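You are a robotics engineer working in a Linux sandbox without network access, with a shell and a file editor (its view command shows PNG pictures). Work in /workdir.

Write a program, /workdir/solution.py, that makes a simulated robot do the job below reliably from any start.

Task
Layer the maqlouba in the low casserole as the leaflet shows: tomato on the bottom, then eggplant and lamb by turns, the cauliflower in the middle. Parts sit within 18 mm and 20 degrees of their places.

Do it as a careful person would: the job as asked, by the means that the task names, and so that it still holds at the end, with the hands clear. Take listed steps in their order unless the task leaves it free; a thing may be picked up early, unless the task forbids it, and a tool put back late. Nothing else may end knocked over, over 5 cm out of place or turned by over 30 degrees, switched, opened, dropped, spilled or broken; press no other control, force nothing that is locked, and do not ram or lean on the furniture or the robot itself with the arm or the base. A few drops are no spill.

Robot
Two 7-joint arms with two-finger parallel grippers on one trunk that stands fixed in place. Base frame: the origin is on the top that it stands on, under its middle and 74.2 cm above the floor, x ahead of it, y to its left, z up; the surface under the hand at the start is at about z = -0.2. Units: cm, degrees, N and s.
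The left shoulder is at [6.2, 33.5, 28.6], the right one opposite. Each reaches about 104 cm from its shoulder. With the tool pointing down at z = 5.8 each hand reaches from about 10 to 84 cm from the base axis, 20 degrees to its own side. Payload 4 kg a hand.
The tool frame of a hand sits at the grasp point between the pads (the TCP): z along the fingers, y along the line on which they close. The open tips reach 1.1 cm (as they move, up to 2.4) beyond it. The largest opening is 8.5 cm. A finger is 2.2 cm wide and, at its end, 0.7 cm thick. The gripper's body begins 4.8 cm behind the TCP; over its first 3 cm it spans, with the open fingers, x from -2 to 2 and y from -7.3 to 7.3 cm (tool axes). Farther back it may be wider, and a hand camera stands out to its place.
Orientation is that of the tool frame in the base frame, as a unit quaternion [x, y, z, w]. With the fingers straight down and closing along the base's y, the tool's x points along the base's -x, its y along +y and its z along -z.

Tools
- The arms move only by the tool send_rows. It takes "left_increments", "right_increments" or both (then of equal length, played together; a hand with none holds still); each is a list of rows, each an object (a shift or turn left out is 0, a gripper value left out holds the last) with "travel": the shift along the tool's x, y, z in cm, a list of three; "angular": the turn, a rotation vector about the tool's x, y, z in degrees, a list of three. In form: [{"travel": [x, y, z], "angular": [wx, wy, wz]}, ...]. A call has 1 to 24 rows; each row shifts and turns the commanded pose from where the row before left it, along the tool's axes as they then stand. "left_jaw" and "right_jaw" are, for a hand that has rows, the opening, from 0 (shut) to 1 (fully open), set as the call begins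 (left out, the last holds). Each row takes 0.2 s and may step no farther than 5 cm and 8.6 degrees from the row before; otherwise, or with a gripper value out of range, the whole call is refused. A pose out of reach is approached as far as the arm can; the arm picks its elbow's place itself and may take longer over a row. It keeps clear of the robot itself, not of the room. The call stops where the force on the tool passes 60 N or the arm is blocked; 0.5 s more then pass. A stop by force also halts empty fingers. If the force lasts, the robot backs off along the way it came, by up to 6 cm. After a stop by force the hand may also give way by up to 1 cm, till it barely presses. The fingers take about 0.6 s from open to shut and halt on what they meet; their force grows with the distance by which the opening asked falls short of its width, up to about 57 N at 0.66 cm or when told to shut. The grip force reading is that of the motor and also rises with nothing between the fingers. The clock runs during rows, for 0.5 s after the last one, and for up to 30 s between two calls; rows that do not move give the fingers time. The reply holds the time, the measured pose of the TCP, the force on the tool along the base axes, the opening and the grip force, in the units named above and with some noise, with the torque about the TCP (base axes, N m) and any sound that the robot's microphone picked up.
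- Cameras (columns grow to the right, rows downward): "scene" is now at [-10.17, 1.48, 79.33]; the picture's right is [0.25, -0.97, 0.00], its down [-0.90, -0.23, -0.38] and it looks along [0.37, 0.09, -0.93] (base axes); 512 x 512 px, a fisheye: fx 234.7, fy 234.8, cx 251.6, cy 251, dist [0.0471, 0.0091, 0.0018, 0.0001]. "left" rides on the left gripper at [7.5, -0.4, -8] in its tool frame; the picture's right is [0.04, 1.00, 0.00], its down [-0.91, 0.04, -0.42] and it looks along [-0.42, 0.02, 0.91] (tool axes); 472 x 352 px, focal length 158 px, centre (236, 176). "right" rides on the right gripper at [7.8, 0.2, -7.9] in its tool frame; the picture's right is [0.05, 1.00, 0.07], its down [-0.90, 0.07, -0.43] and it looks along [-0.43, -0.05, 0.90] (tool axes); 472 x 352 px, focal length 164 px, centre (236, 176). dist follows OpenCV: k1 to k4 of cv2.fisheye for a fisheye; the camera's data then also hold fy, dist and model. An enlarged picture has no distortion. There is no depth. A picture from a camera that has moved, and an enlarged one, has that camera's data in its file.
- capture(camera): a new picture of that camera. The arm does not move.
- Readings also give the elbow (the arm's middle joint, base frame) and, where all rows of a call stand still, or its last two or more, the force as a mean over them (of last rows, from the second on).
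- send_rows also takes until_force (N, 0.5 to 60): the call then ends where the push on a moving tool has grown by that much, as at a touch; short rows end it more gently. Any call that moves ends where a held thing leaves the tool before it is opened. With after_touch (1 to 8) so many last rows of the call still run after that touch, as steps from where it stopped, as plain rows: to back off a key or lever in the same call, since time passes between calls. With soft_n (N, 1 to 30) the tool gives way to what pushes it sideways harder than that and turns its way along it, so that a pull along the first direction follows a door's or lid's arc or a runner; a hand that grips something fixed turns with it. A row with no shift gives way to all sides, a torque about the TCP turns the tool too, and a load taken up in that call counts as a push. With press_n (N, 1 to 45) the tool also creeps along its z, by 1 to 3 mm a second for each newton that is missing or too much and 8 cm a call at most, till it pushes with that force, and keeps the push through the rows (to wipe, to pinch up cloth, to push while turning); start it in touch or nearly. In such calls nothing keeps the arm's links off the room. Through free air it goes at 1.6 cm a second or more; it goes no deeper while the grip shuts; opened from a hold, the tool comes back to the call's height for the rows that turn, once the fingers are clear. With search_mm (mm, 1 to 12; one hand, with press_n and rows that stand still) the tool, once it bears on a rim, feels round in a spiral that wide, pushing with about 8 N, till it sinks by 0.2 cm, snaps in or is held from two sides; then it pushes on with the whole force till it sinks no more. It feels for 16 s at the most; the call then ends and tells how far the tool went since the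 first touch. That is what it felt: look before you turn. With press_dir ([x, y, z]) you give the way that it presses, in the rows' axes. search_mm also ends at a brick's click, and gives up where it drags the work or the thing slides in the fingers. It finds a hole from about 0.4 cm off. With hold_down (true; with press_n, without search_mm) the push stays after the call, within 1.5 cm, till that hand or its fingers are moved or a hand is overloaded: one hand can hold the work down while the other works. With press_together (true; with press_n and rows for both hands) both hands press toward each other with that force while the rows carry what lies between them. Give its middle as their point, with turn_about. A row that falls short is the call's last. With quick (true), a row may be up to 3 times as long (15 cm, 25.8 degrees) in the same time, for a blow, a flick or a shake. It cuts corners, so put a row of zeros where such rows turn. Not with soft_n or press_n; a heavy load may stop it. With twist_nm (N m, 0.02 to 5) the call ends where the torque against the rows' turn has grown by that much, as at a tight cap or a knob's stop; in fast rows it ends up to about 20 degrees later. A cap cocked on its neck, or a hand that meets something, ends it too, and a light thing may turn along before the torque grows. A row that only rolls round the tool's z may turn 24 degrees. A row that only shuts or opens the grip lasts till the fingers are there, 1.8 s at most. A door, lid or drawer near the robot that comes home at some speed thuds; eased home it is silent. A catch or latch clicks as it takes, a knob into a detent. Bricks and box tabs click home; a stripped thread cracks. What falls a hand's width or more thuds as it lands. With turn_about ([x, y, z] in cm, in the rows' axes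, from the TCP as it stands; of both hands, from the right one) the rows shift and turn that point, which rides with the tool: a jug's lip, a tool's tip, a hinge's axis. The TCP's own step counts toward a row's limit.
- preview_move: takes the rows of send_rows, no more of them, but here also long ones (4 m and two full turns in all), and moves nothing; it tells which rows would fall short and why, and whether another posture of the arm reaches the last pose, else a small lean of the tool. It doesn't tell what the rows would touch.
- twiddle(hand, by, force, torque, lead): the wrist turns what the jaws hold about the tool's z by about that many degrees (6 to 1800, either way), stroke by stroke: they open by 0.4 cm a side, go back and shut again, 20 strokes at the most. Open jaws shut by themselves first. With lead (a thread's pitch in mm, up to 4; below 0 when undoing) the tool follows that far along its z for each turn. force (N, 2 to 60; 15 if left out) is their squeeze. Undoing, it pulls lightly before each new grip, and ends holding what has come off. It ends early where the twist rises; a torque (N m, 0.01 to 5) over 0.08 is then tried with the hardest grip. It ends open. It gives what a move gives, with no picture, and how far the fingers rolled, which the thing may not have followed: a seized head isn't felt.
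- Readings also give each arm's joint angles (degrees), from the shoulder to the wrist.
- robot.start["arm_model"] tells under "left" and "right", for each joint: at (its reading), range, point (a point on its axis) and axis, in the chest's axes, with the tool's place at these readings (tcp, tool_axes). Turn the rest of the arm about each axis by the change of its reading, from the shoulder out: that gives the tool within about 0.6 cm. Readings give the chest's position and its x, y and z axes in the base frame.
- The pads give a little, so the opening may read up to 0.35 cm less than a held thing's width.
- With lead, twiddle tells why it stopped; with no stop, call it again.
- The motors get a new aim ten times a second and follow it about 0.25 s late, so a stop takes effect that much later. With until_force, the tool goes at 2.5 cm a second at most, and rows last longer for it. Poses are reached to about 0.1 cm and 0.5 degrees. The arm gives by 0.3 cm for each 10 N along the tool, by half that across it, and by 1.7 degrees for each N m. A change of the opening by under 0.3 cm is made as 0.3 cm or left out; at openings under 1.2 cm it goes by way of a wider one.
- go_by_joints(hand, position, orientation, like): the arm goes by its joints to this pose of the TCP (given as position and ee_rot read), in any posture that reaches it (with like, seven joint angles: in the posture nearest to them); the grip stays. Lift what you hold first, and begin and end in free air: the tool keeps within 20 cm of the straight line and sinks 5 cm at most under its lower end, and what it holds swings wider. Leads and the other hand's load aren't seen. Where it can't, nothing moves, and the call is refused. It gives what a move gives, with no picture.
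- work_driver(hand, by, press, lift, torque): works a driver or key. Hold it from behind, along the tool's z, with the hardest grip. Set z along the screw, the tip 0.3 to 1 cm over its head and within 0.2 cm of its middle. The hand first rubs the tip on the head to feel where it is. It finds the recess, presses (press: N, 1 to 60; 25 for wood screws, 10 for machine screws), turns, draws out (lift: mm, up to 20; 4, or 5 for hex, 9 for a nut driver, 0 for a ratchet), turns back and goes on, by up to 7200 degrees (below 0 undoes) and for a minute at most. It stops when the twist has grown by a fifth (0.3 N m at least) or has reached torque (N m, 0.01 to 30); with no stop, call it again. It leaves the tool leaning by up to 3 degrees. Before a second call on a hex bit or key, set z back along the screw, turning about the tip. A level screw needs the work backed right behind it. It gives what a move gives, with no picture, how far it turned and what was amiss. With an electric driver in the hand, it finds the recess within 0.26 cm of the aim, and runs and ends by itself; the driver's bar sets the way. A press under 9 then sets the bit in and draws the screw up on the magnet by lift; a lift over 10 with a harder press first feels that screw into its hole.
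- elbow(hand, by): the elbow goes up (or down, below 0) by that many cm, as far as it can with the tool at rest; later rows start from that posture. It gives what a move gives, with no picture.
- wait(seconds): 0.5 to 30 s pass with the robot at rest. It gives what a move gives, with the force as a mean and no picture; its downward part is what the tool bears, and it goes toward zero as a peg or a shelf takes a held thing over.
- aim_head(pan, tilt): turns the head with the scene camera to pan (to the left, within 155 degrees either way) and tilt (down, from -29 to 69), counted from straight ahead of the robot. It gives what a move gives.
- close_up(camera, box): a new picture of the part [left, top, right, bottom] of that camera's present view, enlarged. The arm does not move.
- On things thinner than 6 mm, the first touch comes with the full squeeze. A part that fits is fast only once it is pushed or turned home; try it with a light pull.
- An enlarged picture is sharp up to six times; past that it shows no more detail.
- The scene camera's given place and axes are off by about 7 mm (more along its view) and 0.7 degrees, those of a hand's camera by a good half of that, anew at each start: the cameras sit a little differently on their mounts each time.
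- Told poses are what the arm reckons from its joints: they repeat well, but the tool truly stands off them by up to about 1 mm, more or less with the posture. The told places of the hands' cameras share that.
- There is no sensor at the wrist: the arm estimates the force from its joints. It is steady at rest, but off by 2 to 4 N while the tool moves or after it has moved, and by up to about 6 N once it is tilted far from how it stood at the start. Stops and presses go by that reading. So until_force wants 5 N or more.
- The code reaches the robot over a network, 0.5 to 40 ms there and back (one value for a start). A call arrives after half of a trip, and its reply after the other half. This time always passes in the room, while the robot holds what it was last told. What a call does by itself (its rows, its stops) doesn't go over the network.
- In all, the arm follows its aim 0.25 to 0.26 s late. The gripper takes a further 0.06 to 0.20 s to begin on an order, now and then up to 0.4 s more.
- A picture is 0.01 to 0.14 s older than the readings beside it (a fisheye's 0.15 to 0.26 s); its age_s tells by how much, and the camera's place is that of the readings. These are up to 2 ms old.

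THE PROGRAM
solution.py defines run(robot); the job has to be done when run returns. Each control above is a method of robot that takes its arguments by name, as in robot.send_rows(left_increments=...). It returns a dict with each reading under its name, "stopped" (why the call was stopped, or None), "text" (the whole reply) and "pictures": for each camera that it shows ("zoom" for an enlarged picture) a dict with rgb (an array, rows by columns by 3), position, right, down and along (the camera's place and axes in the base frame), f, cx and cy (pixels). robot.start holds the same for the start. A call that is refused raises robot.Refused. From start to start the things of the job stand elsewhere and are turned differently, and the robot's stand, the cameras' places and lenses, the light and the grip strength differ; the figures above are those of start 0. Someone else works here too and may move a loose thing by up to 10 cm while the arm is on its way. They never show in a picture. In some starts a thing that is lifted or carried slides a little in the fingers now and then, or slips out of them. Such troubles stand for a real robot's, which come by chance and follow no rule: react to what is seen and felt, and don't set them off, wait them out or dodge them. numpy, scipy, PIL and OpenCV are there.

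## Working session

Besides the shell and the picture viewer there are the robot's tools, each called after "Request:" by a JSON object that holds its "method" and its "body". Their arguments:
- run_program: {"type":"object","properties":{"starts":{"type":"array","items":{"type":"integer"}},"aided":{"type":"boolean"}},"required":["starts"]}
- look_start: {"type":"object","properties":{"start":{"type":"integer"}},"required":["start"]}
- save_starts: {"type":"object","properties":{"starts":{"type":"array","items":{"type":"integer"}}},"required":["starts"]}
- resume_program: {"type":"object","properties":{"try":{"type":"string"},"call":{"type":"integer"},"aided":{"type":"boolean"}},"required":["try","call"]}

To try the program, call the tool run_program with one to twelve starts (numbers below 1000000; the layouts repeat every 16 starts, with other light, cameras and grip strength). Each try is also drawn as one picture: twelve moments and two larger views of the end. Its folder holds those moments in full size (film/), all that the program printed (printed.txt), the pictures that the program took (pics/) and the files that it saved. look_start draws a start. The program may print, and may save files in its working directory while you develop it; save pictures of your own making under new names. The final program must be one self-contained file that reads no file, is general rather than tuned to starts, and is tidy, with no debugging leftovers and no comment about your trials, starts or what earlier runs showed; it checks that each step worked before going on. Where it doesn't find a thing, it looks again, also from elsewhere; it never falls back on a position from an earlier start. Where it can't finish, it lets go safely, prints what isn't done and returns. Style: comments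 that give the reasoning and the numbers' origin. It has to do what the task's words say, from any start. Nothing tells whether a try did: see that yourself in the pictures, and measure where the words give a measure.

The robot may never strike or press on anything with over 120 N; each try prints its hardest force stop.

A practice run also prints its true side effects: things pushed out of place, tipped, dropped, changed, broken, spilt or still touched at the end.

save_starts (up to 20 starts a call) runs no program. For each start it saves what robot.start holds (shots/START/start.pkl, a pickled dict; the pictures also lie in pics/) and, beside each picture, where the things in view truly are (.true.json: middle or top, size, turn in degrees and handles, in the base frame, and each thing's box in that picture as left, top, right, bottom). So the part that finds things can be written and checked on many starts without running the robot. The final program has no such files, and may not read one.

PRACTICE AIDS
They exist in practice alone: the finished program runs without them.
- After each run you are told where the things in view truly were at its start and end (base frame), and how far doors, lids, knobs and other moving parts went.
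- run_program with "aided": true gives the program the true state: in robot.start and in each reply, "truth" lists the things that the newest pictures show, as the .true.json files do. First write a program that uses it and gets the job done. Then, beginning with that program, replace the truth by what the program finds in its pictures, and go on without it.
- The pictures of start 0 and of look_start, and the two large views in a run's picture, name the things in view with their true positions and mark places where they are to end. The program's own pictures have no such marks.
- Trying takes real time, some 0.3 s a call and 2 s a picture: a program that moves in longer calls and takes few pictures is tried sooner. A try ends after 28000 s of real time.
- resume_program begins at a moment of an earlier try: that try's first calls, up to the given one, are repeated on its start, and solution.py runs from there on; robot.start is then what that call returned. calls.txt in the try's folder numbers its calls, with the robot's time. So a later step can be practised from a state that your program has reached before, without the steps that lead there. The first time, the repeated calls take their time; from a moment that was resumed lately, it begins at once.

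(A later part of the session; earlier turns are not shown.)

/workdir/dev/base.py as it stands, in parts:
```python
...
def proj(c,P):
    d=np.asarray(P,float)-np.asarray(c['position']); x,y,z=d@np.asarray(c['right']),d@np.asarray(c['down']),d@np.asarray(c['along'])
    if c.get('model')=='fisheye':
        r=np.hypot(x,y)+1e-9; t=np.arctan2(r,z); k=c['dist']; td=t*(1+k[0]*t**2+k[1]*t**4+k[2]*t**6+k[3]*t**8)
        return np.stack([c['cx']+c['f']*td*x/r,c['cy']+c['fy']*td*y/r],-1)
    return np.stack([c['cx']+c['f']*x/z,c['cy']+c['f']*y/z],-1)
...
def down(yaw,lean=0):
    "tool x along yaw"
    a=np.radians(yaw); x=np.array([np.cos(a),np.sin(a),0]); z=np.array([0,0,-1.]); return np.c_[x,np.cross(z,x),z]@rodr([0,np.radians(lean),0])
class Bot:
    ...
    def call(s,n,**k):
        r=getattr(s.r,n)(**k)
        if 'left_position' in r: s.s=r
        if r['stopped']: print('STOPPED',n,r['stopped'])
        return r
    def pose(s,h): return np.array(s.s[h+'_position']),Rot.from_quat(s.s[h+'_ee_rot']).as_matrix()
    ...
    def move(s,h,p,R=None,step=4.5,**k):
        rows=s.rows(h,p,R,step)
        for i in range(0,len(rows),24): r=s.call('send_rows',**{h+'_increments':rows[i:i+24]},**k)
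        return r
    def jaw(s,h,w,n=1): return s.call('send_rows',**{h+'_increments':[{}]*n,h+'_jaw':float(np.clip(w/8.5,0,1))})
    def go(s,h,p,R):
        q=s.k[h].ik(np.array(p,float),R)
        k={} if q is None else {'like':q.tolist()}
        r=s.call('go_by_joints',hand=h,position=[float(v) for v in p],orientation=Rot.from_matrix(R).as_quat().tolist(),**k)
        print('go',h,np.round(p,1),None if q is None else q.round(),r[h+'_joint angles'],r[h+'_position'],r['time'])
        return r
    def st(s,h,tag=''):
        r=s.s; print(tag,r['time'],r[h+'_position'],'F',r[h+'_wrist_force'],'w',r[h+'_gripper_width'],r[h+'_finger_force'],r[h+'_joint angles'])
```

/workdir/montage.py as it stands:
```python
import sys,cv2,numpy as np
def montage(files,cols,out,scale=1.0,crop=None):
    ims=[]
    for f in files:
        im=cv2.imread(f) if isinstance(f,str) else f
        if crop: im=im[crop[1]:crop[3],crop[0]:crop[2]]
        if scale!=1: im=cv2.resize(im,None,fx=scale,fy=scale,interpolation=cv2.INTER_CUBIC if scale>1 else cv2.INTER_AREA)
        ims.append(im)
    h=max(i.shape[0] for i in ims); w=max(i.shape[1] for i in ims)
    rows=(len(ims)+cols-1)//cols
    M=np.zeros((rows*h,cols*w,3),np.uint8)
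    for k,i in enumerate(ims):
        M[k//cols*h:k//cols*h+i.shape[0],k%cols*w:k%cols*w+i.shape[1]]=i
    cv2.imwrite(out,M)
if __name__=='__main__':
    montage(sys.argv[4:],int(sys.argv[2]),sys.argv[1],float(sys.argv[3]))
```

View /workdir/v/a.png

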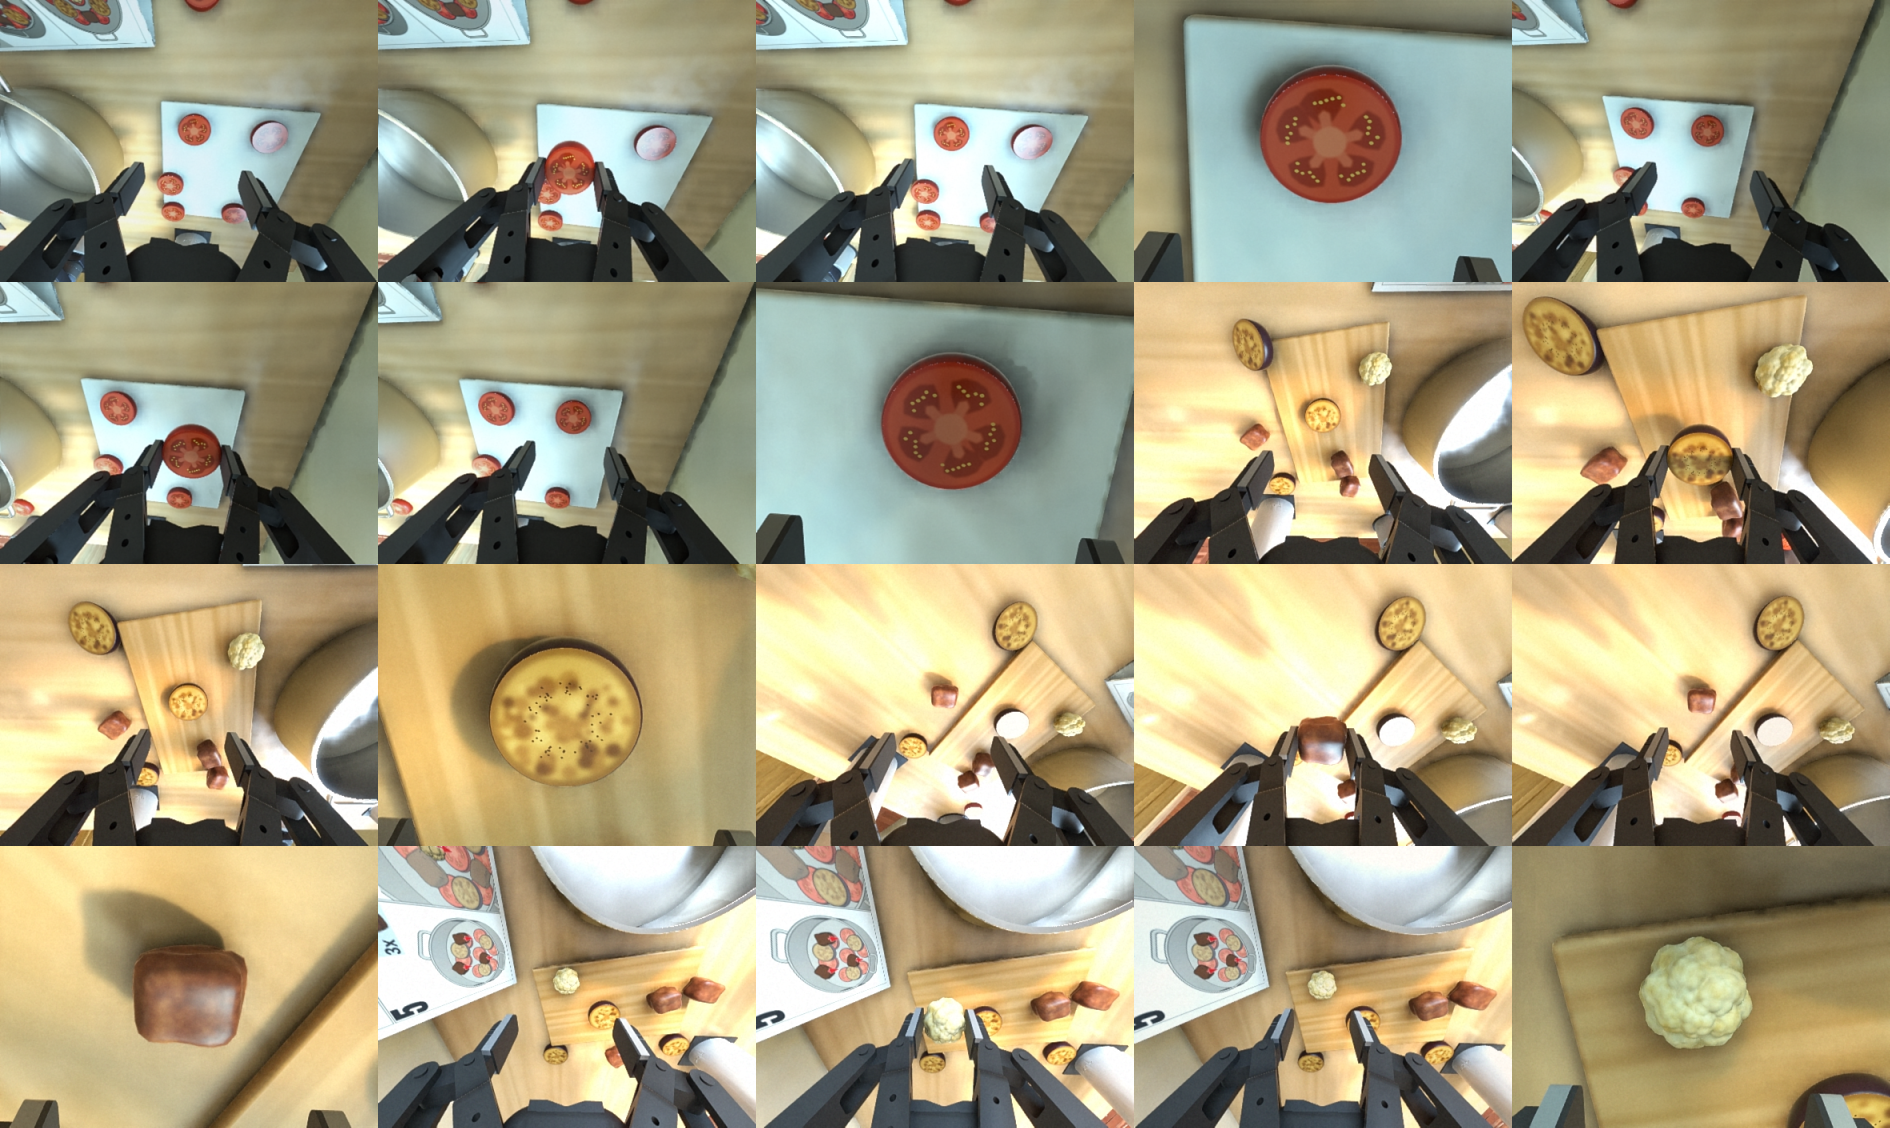

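```bash
cd /workdir; cat dev/base.py - > solution.py <<'E'
def tip(w): return 1.1-4.38+np.sqrt(5.7**2-(w/2-0.6)**2)
def run(robot):
    b=Bot(robot); T=robot.start['truth']
    def near(x,y): return min(T,key=lambda t:np.hypot(t['centre'][0]-x,t['centre'][1]-y))
    for h,xy,yaw,sq in (('right',(41.2,-32),0,[0,.35,.7,1.05,1.4,1.75,2.1,2.5,6]),('right',(40.8,-44),0,[0,.35,.7,1.05,1.4]),('left',(34.3,21.8),0,[0,.35,.7,1.05,1.4,1.75,6]),('left',(24.5,17.6),-59,[0,.35,.7,1.05,1.4,6]),('left',(41.8,14.8),-90,[0,.35,.7,1.05,1.4,6])):
        t=near(*xy); c=np.array(t['centre']); d=t['size'][0]; R=down(yaw)
        print('==',t['name'])
        b.go(h,[c[0],c[1],20],R)
        z=t['foot_top_z'][0]
        b.move(h,[c[0],c[1],z+tip(d+1.2)+2],R,**{h+'_jaw':(d+1.2)/8.5})
        b.move(h,[c[0],c[1],z+tip(d)+(0.25 if t['size'][2]<2 else .8)],R)
        for s in sq:
            r=b.jaw(h,d-s); a=(r[h+'_gripper_width'],r[h+'_finger_force']); r=b.call('wait',seconds=.5); print('ask %.2f'%(d-s),a,r[h+'_gripper_width'],r[h+'_finger_force'],r[h+'_wrist_force'][2],r[h+'_position'][2],[l for l in r['text'].split('\n') if l[:4] not in('left','righ','ches','head','time')])
        b.jaw(h,d+1)
        b.move(h,[c[0],c[1],12],R)
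        cam=b.call('capture',camera=h)['pictures'][h]; u,v=proj(cam,c)
        b.call('close_up',camera=h,box=[int(u-45),int(v-45),int(u+45),int(v+45)])
E
```

```text
(no output)
```

Request:
{"method": "run_program", "body": {"starts": [0], "aided": true}}

```text
start 0: the program ran to its end; ended at 115 s after 101 calls; force stops 0; side effects: tomato slice5 broken; floret broken; picture: runs/008_start0/film.png
truly, at the start (base frame, cm): low casserole middle [34.5, -5.5, 4.0], turned -87.0 degrees; tomato slice middle [59.4, -31.8, 0.4], turned -49.0 degrees; tomato slice middle [21.8, -42.0, 1.5], turned 49.0 degrees; tomato slice middle [40.8, -44.1, 1.5], turned -97.0 degrees; tomato slice middle [10.0, 2.0, 0.4], turned -76.0 degrees; tomato slice middle [28.9, -27.7, 1.5], turned 124.0 degrees; tomato slice middle [41.2, -32.0, 1.5], turned 76.0 degrees; tomato slice middle [20.5, -28.2, 1.5], turned -12.0 degrees; eggplant slice middle [16.3, 30.4, 0.5], turned 168.0 degrees; lamb chunk middle [18.8, 15.4, 2.6], turned -10.0 degrees; eggplant slice middle [34.3, 21.8, 1.8], turned -114.0 degrees; lamb chunk middle [24.5, 17.6, 2.6], turned -149.0 degrees; eggplant slice middle [43.8, 31.8, 1.7], turned -156.0 degrees; lamb chunk middle [29.2, 34.1, 1.4], turned -47.0 degrees; cauliflower floret middle [41.8, 14.8, 2.7], turned 30.0 degrees; leaflet middle [61.4, -4.2, 13.0], turned -87.0 degrees
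truly, at the end (base frame, cm): low casserole middle [34.5, -5.5, 4.0], turned -87.0 degrees; tomato slice middle [59.4, -31.8, 0.4], turned -49.0 degrees; tomato slice middle [21.8, -42.0, 1.5], turned 49.0 degrees; tomato slice middle [40.8, -44.2, 1.5], turned -98.0 degrees; tomato slice middle [10.0, 2.0, 0.4], turned -76.0 degrees; tomato slice middle [28.9, -27.7, 1.5], turned 124.0 degrees; tomato slice middle [41.4, -32.1, 1.5], turned 77.0 degrees; tomato slice middle [20.5, -28.2, 1.5], turned -12.0 degrees; eggplant slice middle [16.3, 30.4, 0.5], turned 168.0 degrees; lamb chunk middle [17.4, 15.1, 2.1], turned -6.0 degrees; eggplant slice middle [34.3, 21.8, 1.8], turned -114.0 degrees; lamb chunk middle [24.5, 17.6, 2.6], turned -148.0 degrees; eggplant slice middle [43.8, 31.8, 1.7], turned -155.0 degrees; lamb chunk middle [29.2, 34.1, 1.4], turned -47.0 degrees; cauliflower floret middle [41.8, 14.8, 2.7], turned 29.0 degrees; white cutting board middle [32.0, -38.5, 0.3], turned -91.0 degrees
== tomato slice
go right [ 41.2 -32.   20. ] [  1.  14.   0. 113.   0.  54.  -1.] [1.2, 13.5, -0.4, 112.6, 0.3, 54.0, -1.9] [41.17, -31.98, 20.03] 7.5
ask 5.50 (5.51, 0.1) 5.51 0.1 0.3 3.24 []
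STOPPED send_rows stopped in row 1 (right hand): the held thing left the tool; the commanded pose is now the measured one
ask 5.15 (5.43, 10.2) 5.12 1.6 0.9 3.25 []
ask 4.80 (4.81, 3.5) 4.81 3.7 2.6 3.32 []
ask 4.45 (4.55, 6.7) 4.55 6.8 3.2 3.36 []
ask 4.10 (4.21, 9.0) 4.21 8.4 3.8 3.39 []
ask 3.75 (3.56, 42.1) 3.8 1.8 1.7 3.17 []
ask 3.40 (3.43, 5.9) 3.43 5.5 3.4 3.21 []
ask 3.00 (3.2, 12.9) 3.2 13.0 2.9 3.24 []
ask -0.50 (2.16, 42.6) 1.95 53.0 6.8 3.3 []
== tomato slice
go right [ 40.8 -44.1  20. ] [-18.  15.   0. 110.   0.  54.  18.] [-15.8, 14.8, 2.6, 110.6, -0.8, 54.3, 18.7] [40.8, -44.13, 20.06] 31.9
ask 5.50 (5.56, 0.0) 5.56 0.0 1.1 3.18 []
ask 5.15 (5.2, 0.9) 5.2 1.3 2.3 3.2 []
ask 4.80 (4.76, 3.6) 4.76 3.8 4.7 3.28 []
ask 4.45 (4.52, 6.0) 4.52 6.5 4.4 3.32 []
ask 4.10 (4.16, 8.7) 4.16 8.6 4.5 3.34 []
== eggplant slice
go left [34.3 21.8 20. ] [ 21.   8.   0. 120.   0.  52. -21.] [24.2, 7.7, 3.1, 120.3, -0.5, 52.2, -20.8] [34.27, 21.76, 19.99] 55.4
ask 5.90 (5.93, 0.1) 5.93 0.1 -1.2 3.16 []
ask 5.55 (5.72, 10.3) 5.72 10.2 -0.4 3.21 []
ask 5.20 (5.59, 23.6) 5.59 24.7 2.5 3.24 []
ask 4.85 (5.51, 36.5) 5.51 37.1 0.6 3.28 []
ask 4.50 (5.43, 51.8) 5.43 52.7 4.3 3.27 []
ask 4.15 (5.43, 52.5) 5.43 52.8 3.1 3.27 []
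ask -0.10 (5.43, 52.2) 5.43 52.4 2.7 3.27 []
== lamb chunk
go left [24.5 17.6 20. ] [ 39.  -1.   0. 129.   0.  51.  19.] [33.9, -0.4, -5.7, 129.1, 0.1, 51.3, 19.4] [24.53, 17.55, 20.05] 77.2
ask 4.90 (4.89, 0.1) 4.89 0.0 -1.2 3.95 []
ask 4.55 (4.73, 16.3) 4.73 6.7 -1.1 3.99 []
ask 4.20 (4.55, 22.8) 4.55 22.1 -0.7 4.01 []
ask 3.85 (4.47, 33.9) 4.47 34.2 -0.7 4.01 []
ask 3.50 (4.29, 46.7) 4.29 45.9 -0.6 4.03 []
ask -1.10 (4.29, 45.8) 4.29 45.8 -0.6 4.03 []
== cauliflower floret
go left [41.8 14.8 20. ] [ 27.  19.   0. 104.   0.  57.  63.] [24.9, 19.4, -2.3, 104.1, 0.7, 56.5, 62.4] [41.77, 14.79, 20.01] 97.2
ask 4.30 (4.37, 0.0) 4.37 0.0 -1.2 4.05 []
ask 3.95 (4.11, 4.8) 4.11 4.8 -0.1 4.09 []
ask 3.60 (3.85, 7.0) 3.85 7.2 1.4 4.12 []
ask 3.25 (3.59, 19.1) 3.59 18.0 1.8 4.16 []
ask 2.90 (3.25, 18.9) 3.25 18.9 2.0 4.2 []
ask -1.70 (2.47, 49.3) 1.95 44.3 4.2 4.29 []
```

```bash
cd /workdir; d=$(ls -d runs/*|tail -1); python3 montage.py v/a.png 5 0.7 $(ls $d/pics/*zoom.png)
```

```text
(no output)
```

View /workdir/v/a.png

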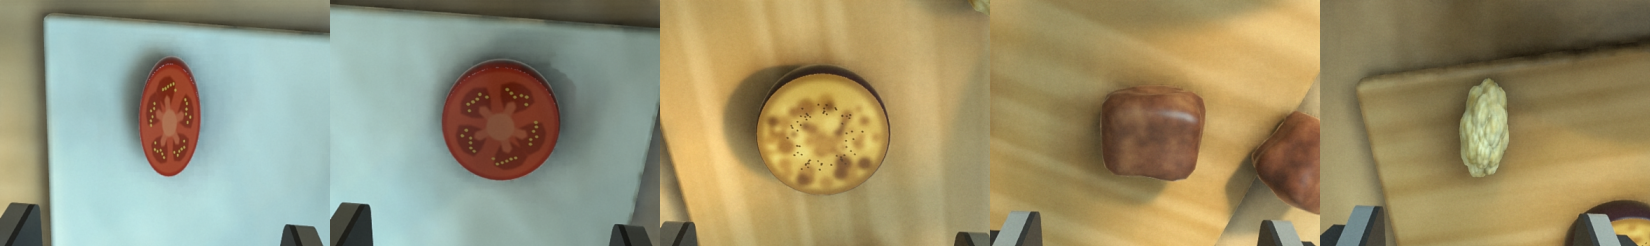

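```bash
cd /workdir; grep -A12 "40.8, -44.1" runs/007_start0/printed.txt | grep "above\|lift"; cat dev/base.py - > solution.py <<'E'
def tip(w): return 1.1-4.38+np.sqrt(5.7**2-(w/2-0.6)**2)
def run(robot):
    b=Bot(robot)
    def zoom(h,P,half):
        cam=b.call('capture',camera=h)['pictures'][h]; u,v=proj(cam,P)
        try: r=b.call('close_up',camera=h,box=[u-half,v-half,u+half,v+half]); print(h,u,v,half,{k:r['pictures']['zoom'][k] for k in('f','cx','cy')},r['pictures']['zoom']['rgb'].shape)
        except robot.Refused as e: print('refused',u,v,half,e)
    b.go('left',[32,5,22],down(0,-30)); zoom('left',[0,0,12],100)
    b.go('left',[30,30,22],down(30,-30)); zoom('left',[0,0,12],100)
    b.go('right',[38,-15,14],down(150,-25)); zoom('right',[56,-20.3,5.5],45)
    b.go('right',[38,-35,20],down(90,-30)); zoom('right',[38,-65,10],150)
    for box in ([-20,-30,200,100],[0,0,472,352],[300,200,500,400],[0,0,352,352],[100,100,300,160]):
        try: r=b.call('close_up',camera='right',box=box); print(box,{k:r['pictures']['zoom'][k] for k in('f','cx','cy')},r['pictures']['zoom']['rgb'].shape)
        except robot.Refused as e: print('refused',box,e)
    b.go('right',[38,-35,20],down(0))
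    for yaw,p in ((120,[34,-10,15]),(0,[40,-35,15]),(-120,[45,-40,15]),(0,[34,-10,15]),(150,[30,-5,15]),(20,[34,-35,15])):
        b.move('right',p,down(yaw)); b.st('right'); print(b.s['right_elbow'])
    r=b.call('elbow',hand='right',by=10); b.st('right'); print(b.s['right_elbow'],[l for l in r['text'].split('\n') if l[:4] not in('left','righ','ches','head','time')])
    h='left'; c=[41.8,14.8]; R=down(-90)
    b.go(h,c+[20],R); b.move(h,c+[4.6],R,left_jaw=.7); b.jaw(h,3.95); b.move(h,c+[16],R)
    b.move(h,[36,0,24],down(-90,30))
    b.go('right',[36,-18,18],down(-90,-55)); p,R=b.pose('left'); zoom('right',p+2*R[:,2],35)
    b.move(h,[36,0,24],down(-90,0));p,R=b.pose('left'); zoom('right',p+2*R[:,2],35)
    b.move(h,[36,0,24],down(-90,60));p,R=b.pose('left'); zoom('right',p+2*R[:,2],35)
E
```

```text
above 27.2 [40.81, -44.22, 3.48] F [0.0, -1.6, -0.9] w 6.71 0.1 [-17.3, 34.6, 1.0, 121.6, -1.2, 23.8, 19.1]
lift 34.6 [40.73, -44.07, 12.06] F [-1.0, -0.1, -1.3] w 5.41 1.0 [-17.3, 22.9, 1.0, 117.9, -0.8, 38.9, 18.7]
above 48.4 [34.26, 21.75, 3.37] F [-1.6, 1.2, 0.7] w 7.12 0.0 [21.7, 31.3, 0.3, 132.6, -0.5, 16.4, -20.9]
```

Request:
{"method": "run_program", "body": {"starts": [0], "aided": true}}

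```text
start 0: the program ran to its end; ended at 79 s after 39 calls; force stops 0; side effects: floret is still touched; picture: runs/009_start0/film.png
truly, at the start (base frame, cm): low casserole middle [34.5, -5.5, 4.0], turned -87.0 degrees; tomato slice middle [59.4, -31.8, 0.4], turned -49.0 degrees; tomato slice middle [21.8, -42.0, 1.5], turned 49.0 degrees; tomato slice middle [40.8, -44.1, 1.5], turned -97.0 degrees; tomato slice middle [10.0, 2.0, 0.4], turned -76.0 degrees; tomato slice middle [28.9, -27.7, 1.5], turned 124.0 degrees; tomato slice middle [41.2, -32.0, 1.5], turned 76.0 degrees; tomato slice middle [20.5, -28.2, 1.5], turned -12.0 degrees; eggplant slice middle [16.3, 30.4, 0.5], turned 168.0 degrees; lamb chunk middle [18.8, 15.4, 2.6], turned -10.0 degrees; eggplant slice middle [34.3, 21.8, 1.8], turned -114.0 degrees; lamb chunk middle [24.5, 17.6, 2.6], turned -149.0 degrees; eggplant slice middle [43.8, 31.8, 1.7], turned -156.0 degrees; lamb chunk middle [29.2, 34.1, 1.4], turned -47.0 degrees; cauliflower floret middle [41.8, 14.8, 2.7], turned 30.0 degrees; leaflet middle [61.4, -4.2, 13.0], turned -87.0 degrees
truly, at the end (base frame, cm): low casserole middle [34.5, -5.5, 4.0], turned -87.0 degrees; tomato slice middle [21.8, -42.0, 1.5], turned 49.0 degrees; tomato slice middle [40.8, -44.1, 1.5], turned -97.0 degrees; tomato slice middle [10.0, 2.0, 0.4], turned -76.0 degrees; tomato slice middle [28.9, -27.7, 1.5], turned 124.0 degrees; tomato slice middle [41.2, -32.0, 1.5], turned 76.0 degrees; tomato slice middle [20.5, -28.2, 1.5], turned -12.0 degrees; eggplant slice middle [16.3, 30.4, 0.5], turned 168.0 degrees; lamb chunk middle [18.8, 15.4, 2.6], turned -10.0 degrees; eggplant slice middle [34.3,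 21.8, 1.8], turned -114.0 degrees; lamb chunk middle [24.5, 17.6, 2.6], turned -149.0 degrees; eggplant slice middle [43.8, 31.8, 1.7], turned -156.0 degrees; lamb chunk middle [29.2, 34.1, 1.4], turned -47.0 degrees; cauliflower floret middle [36.1, -1.6, 23.0], turned 16.0 degrees; white cutting board middle [32.0, -38.5, 0.3], turned -91.0 degrees; leaflet middle [61.4, -4.2, 13.0], turned -87.0 degrees
30.05, 22.0] 11.7
left 266.4634936803519 237.25919338207035 100 {'f': 277.9, 'cx': 182.3, 'cy': 68.1} (352, 472, 3)
go right [ 38 -15  14] [  50.   20.    0.  126. -137.  -38. -115.] [48.0, 20.3, -2.3, 125.7, -136.0, -38.2, -116.3] [38.03, -14.99, 14.01] 25.0
right 263.4562362103639 226.18023265526904 45 {'f': 641.1, 'cx': 128.4, 'cy': -20.3} (352, 472, 3)
go right [ 38 -35  20] [ 23.  17.   0. 117.  32.  62.  48.] [23.9, 17.1, 1.7, 117.3, 31.0, 62.0, 48.8] [37.99, -35.03, 19.98] 34.2
refused 239.5167574293392 225.92185145299584 150 375.92185145299584 is not a number from 0 to 352
refused [-20, -30, 200, 100] -20 is not a number from 0 to 472
[0, 0, 472, 352] {'f': 163.9, 'cx': 236.0, 'cy': 176.0} (352, 472, 3)
refused [300, 200, 500, 400] 500 is not a number from 0 to 472
[0, 0, 352, 352] {'f': 163.9, 'cx': 236.0, 'cy': 176.0} (352, 472, 3)
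[100, 100, 300, 160] {'f': 386.9, 'cx': 321.0, 'cy': 284.6} (352, 472, 3)
go right [ 38 -35  20] [ -4.  10.   0. 118.   0.  53.   4.] [-1.7, 9.8, 2.6, 117.6, -0.7, 52.8, 4.4] [38.03, -35.04, 20.02] 37.4
 41.1 [33.86, -9.96, 14.92] F [0.1, -1.2, 0.3] w 8.53 0.0 [16.1, 22.9, -30.8, 114.8, 16.2, 46.5, 64.2]
[21.72, -29.07, 67.5]
 44.8 [39.97, -35.06, 14.94] F [0.1, 1.9, 1.3] w 8.53 0.0 [-2.4, 17.0, 2.2, 119.7, -1.7, 43.0, 5.6]
[18.31, -34.11, 68.79]
 48.3 [44.95, -40.0, 14.89] F [0.7, 0.8, 0.4] w 8.53 0.1 [13.2, 25.2, 32.0, 110.4, -17.0, 49.4, -92.3]
[23.9, -29.49, 66.5]
 52.0 [34.03, -9.9, 14.97] F [-1.0, -0.4, -1.2] w 8.53 0.2 [37.2, 19.7, -2.8, 115.6, 1.5, 44.7, -41.0]
[17.6, -24.91, 68.2]
 56.3 [30.06, -5.04, 14.99] F [0.4, -2.8, -1.0] w 8.53 0.0 [18.1, 26.2, -41.8, 113.6, 23.1, 48.5, 77.1]
[23.49, -27.99, 66.51]
 60.2 [34.0, -35.06, 15.04] F [1.2, -0.4, 1.4] w 8.53 0.1 [-10.5, 11.0, -6.9, 128.7, 1.9, 40.7, 22.4]
[13.7, -34.98, 69.92]
 61.1 [33.99, -35.02, 15.05] F [1.2, -0.2, 1.5] w 8.53 0.1 [-10.3, 10.9, -6.9, 128.7, 2.1, 40.6, 22.2]
[13.7, -34.91, 69.9] []
go left [41.8 14.8 20. ] [ 27.  19.   0. 104.   0.  57.  63.] [25.8, 19.4, -1.5, 104.1, 0.8, 56.6, 62.2] [41.79, 14.79, 20.02] 65.8
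go right [ 36 -18  18] [-19.  30.   0. 130. -60.  64. -22.] [-19.5, 29.7, -0.3, 129.8, -59.3, 63.8, -21.7] [36.02, -18.02, 17.97] 74.9
right 236.7358701221581 241.93111975263142 35 {'f': 824.3, 'cx': 232.5, 'cy': -155.4} (352, 472, 3)
right 237.14269581255414 239.73366068154755 35 {'f': 824.3, 'cx': 230.5, 'cy': -144.3} (352, 472, 3)
right 236.24405493371555 248.46861610758452 35 {'f': 824.3, 'cx': 235.0, 'cy': -188.6} (352, 472, 3)
```

```bash
cd /workdir; d=$(ls -d runs/*|tail -1); ls $d/pics/*zoom.png; python3 montage.py v/a.png 4 0.95 $(ls $d/pics/*zoom.png | head -4) $(ls $d/pics/*zoom.png | tail -3)
```

```text
runs/009_start0/pics/004_zoom.png
runs/009_start0/pics/007_zoom.png
runs/009_start0/pics/011_zoom.png
runs/009_start0/pics/015_zoom.png
runs/009_start0/pics/016_zoom.png
runs/009_start0/pics/017_zoom.png
runs/009_start0/pics/038_zoom.png
runs/009_start0/pics/042_zoom.png
runs/009_start0/pics/045_zoom.png
```

View /workdir/v/a.png

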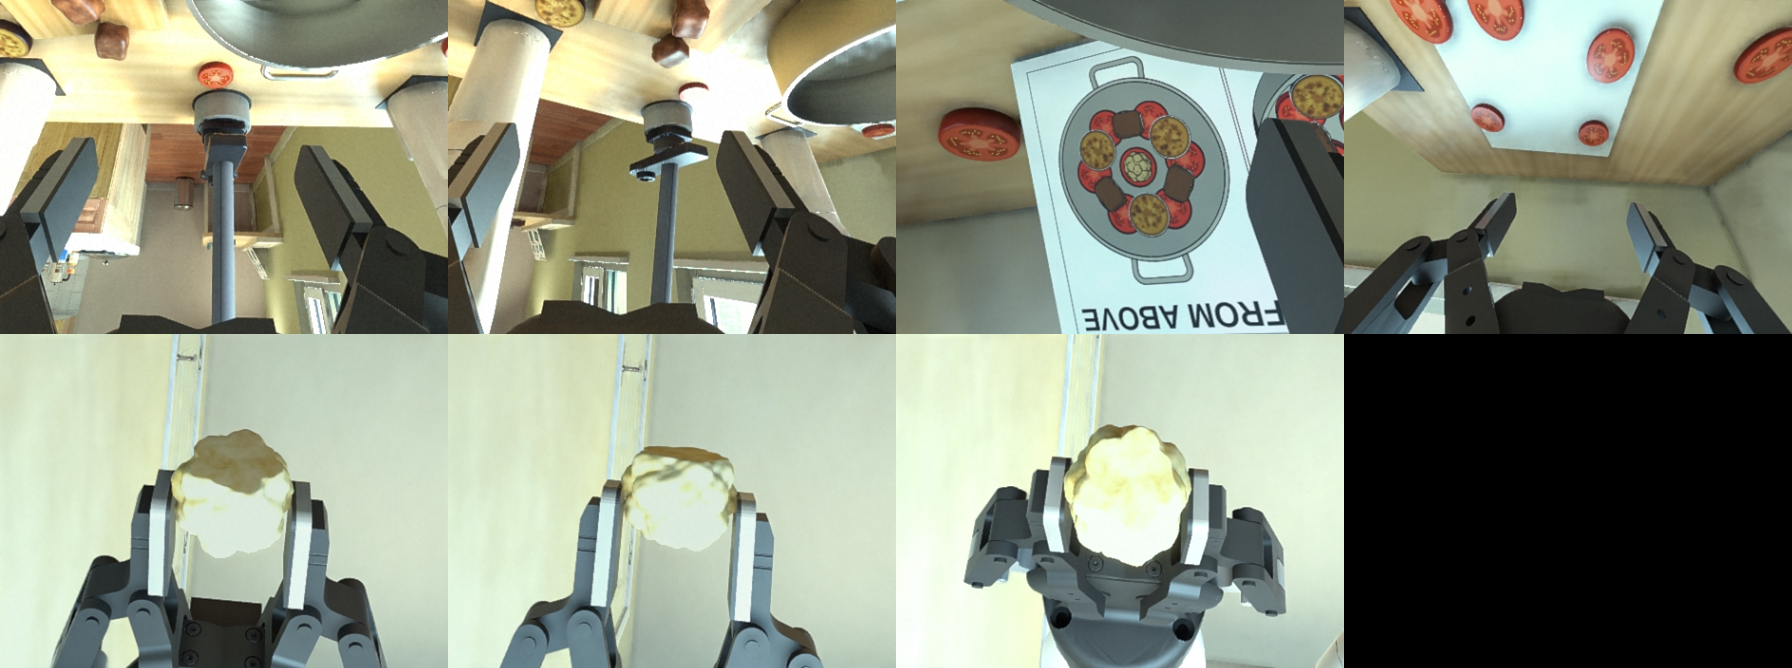

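```bash
cd /workdir; cat > dev/leaf.py <<'E'
import sys; sys.path.insert(0,'dev'); sys.path.insert(0,'.')
from base import *; from montage import *
def load(f):
    c=json.load(open(f+'.json')); c['rgb']=cv2.imread(f+'.png'); return c
c=load('runs/009_start0/pics/011_zoom')
yaw=np.radians(3); n=np.array([np.cos(yaw),np.sin(yaw),0]); r=np.array([np.sin(yaw),-np.cos(yaw),0]); lean=np.radians(27)
up=n*np.sin(lean)+np.array([0,0,np.cos(lean)]); foot=np.array([61.4,-4.2,-0.2])-9.65*n
def rect(c,a0,a1,b0,b1,S):
    A,B=np.meshgrid(np.arange(a0,a1,1/S),np.arange(b1,b0,-1/S)); uv=proj(c,foot+A[...,None]*r+B[...,None]*up).astype(np.float32)
    return cv2.remap(c['rgb'],uv[...,0],uv[...,1],cv2.INTER_CUBIC)
a=rect(c,9,22,0,13,75)
b=rect(load('runs/004_start0/pics/005_zoom'),-24,24,-3,33,20)
s=load('runs/004_start0/pics/004_scene')
Y,X=np.meshgrid(np.arange(60,-100,-1/6),np.arange(110,-50,-1/6)); uv=proj(s,np.stack([X,Y,0*X-.2],-1)).astype(np.float32)
t=cv2.remap(s['rgb'],uv[...,0],uv[...,1],cv2.INTER_CUBIC)
for k in range(17):
    cv2.line(t,(k*60,0),(k*60,999),(0,0,255) if k==6 else (0,140,0),1); cv2.line(t,(0,k*60),(999,k*60),(0,0,255) if k==11 else (0,140,0),1)
montage([a,b,t],2,'v/a.png')
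E
python3 dev/leaf.py
```

```text
(no output)
```

View /workdir/v/a.png

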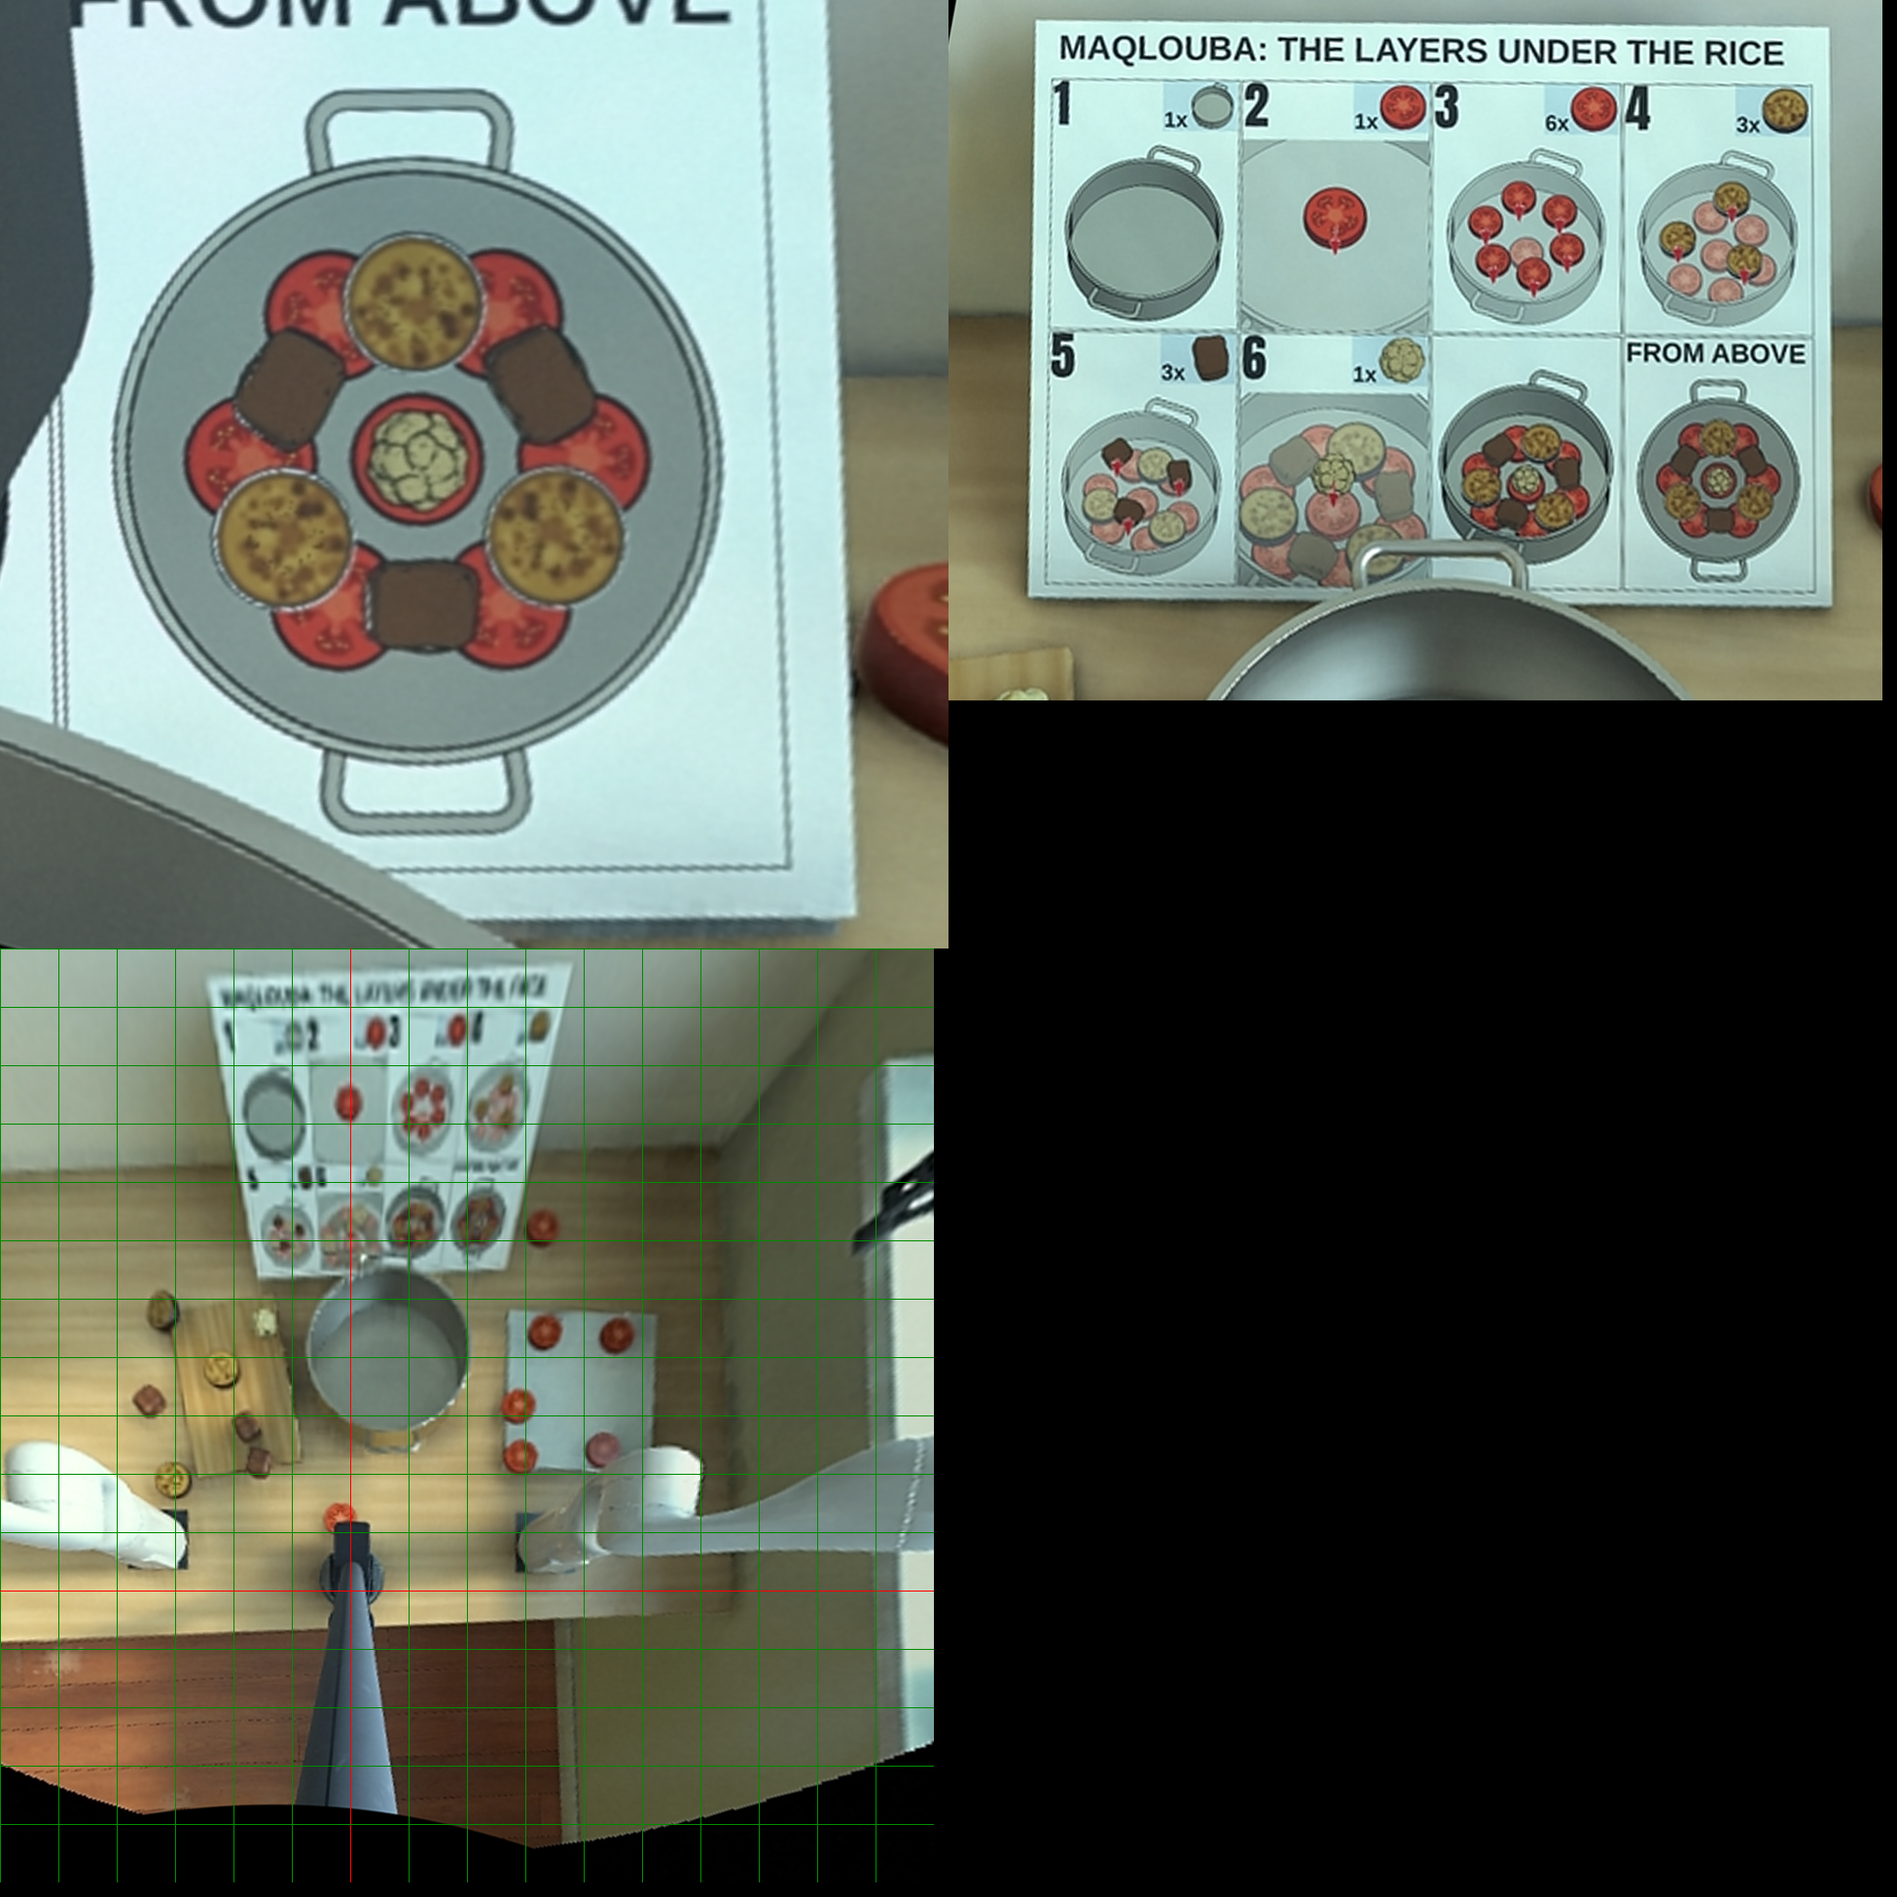

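```bash
cd /workdir; mkdir -p src; cat > dev/layouts.py <<'E'
import json,glob,numpy as np
L={}
for d in sorted(glob.glob('shots/*'),key=lambda d:int(d.split('/')[1])):
    i=int(d.split('/')[1])%16; T=L.setdefault(i,[])
    for f in glob.glob(d+'/pics/*.true.json'):
        for t in json.load(open(f))['things']:
            t.pop('box')
            if not any(u['name']==t['name'] and np.linalg.norm(np.subtract(u['centre'],t['centre']))<2 for u in T): T.append(t)
json.dump(L,open('dev/layouts.json','w'))
rat={}
for i,T in L.items():
    from collections import Counter
    pot=[t for t in T if t['name']=='low casserole'][0]
    lf=[t for t in T if t['name']=='leaflet']
    print(i,dict(Counter(t['name'][:5] for t in T)),[(t['centre'],t['yaw']) for t in lf],pot['centre'],pot['yaw'])
    for t in T: rat.setdefault(t['name'],[]).append(np.array(t['size'])/pot['size'][0]*24.7)
for k,v in rat.items(): print(k,np.mean(v,0).round(3),np.std(v,0).round(3))
E
python3 dev/layouts.py
```

```text
Traceback (most recent call last):
  File "/workdir/dev/layouts.py", line 7, in <module>
    t.pop('box')
    ~~~~~^^^^^^^
KeyError: 'box'
```

```bash
cd /workdir; sed -i "s/t.pop('box')/t.pop('box',0)/" dev/layouts.py; python3 dev/layouts.py
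```

```text
0 {'low c': 1, 'tomat': 7, 'eggpl': 3, 'lamb ': 3, 'cauli': 1, 'leafl': 1, 'white': 1} [([61.4, -4.2, 13.0], -87.0)] [34.5, -5.5, 4.0] -87.0
1 {'low c': 1, 'tomat': 7, 'eggpl': 3, 'lamb ': 3, 'cauli': 1, 'white': 1} [] [39.2, -27.9, 3.5] -91.0
2 {'low c': 1, 'tomat': 7, 'eggpl': 3, 'lamb ': 3, 'cauli': 1, 'white': 1} [] [34.9, -9.9, 3.8] -103.0
3 {'low c': 1, 'tomat': 7, 'eggpl': 3, 'lamb ': 3, 'cauli': 1, 'leafl': 1} [([64.1, -7.9, 12.4], -84.0)] [36.1, -4.3, 3.3] -85.0
4 {'low c': 1, 'tomat': 6, 'eggpl': 3, 'lamb ': 3, 'cauli': 1, 'leafl': 1, 'white': 1} [([56.8, -16.2, 12.6], -91.0)] [29.4, -16.6, 3.6] -95.0
5 {'low c': 1, 'tomat': 6, 'eggpl': 3, 'lamb ': 3, 'cauli': 1, 'leafl': 1, 'small': 1} [([61.3, -8.3, 12.9], -96.0)] [34.6, -5.0, 3.8] -94.0
6 {'low c': 1, 'tomat': 7, 'eggpl': 3, 'lamb ': 3, 'cauli': 1, 'white': 1} [] [32.2, 2.9, 3.4] -72.0
7 {'low c': 1, 'tomat': 7, 'eggpl': 3, 'lamb ': 3, 'cauli': 1, 'leafl': 1} [([58.2, -8.6, 12.4], -83.0)] [30.4, -10.1, 3.5] -75.0
8 {'low c': 1, 'tomat': 7, 'eggpl': 3, 'lamb ': 3, 'cauli': 1, 'white': 1} [] [36.0, -3.7, 3.7] -96.0
9 {'low c': 1, 'tomat': 7, 'eggpl': 3, 'lamb ': 3, 'cauli': 1, 'leafl': 1} [([56.0, -20.7, 12.4], -89.0)] [29.0, -21.2, 3.4] -89.0
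10 {'low c': 1, 'tomat': 7, 'eggpl': 3, 'lamb ': 3, 'cauli': 1, 'small': 1, 'leafl': 1, 'white': 1} [([62.4, 0.5, 13.1], -45.0)] [44.8, -22.8, 3.6] -58.0
11 {'low c': 1, 'tomat': 7, 'eggpl': 3, 'lamb ': 3, 'cauli': 1, 'small': 1} [] [38.2, -28.3, 3.4] -88.0
12 {'low c': 1, 'tomat': 7, 'eggpl': 3, 'lamb ': 3, 'cauli': 1, 'white': 1} [] [31.9, 0.2, 3.9] -81.0
13 {'low c': 1, 'tomat': 6, 'eggpl': 3, 'lamb ': 3, 'cauli': 1, 'leafl': 1, 'white': 1, 'small': 1} [([60.2, -15.4, 12.4], -92.0)] [32.3, -15.1, 3.1] -79.0
14 {'low c': 1, 'tomat': 7, 'eggpl': 3, 'lamb ': 3, 'cauli': 1, 'leafl': 1} [([64.7, 7.4, 13.0], -93.0)] [37.5, 8.4, 4.1] -93.0
15 {'low c': 1, 'tomat': 7, 'eggpl': 3, 'lamb ': 3, 'cauli': 1, 'leafl': 1} [([63.1, 1.6, 13.0], -88.0)] [32.9, 0.8, 3.9] -80.0
low casserole [24.7   31.797  8.433] [0.    0.049 0.032]
tomato slice [5.514 5.514 1.227] [0.029 0.029 0.031]
eggplant slice [5.927 5.927 1.539] [0.028 0.028 0.03 ]
lamb chunk [4.878 3.904 3.192] [0.031 0.027 0.034]
cauliflower floret [4.331 4.312 3.326] [0.03  0.024 0.029]
leaflet [42.472 19.517 26.798] [1.648 0.757 1.04 ]
white cutting board [25.695 27.229  1.258] [1.706 1.801 0.087]
small serving board [20.413 27.854  1.327] [0.832 0.432 0.091]
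```

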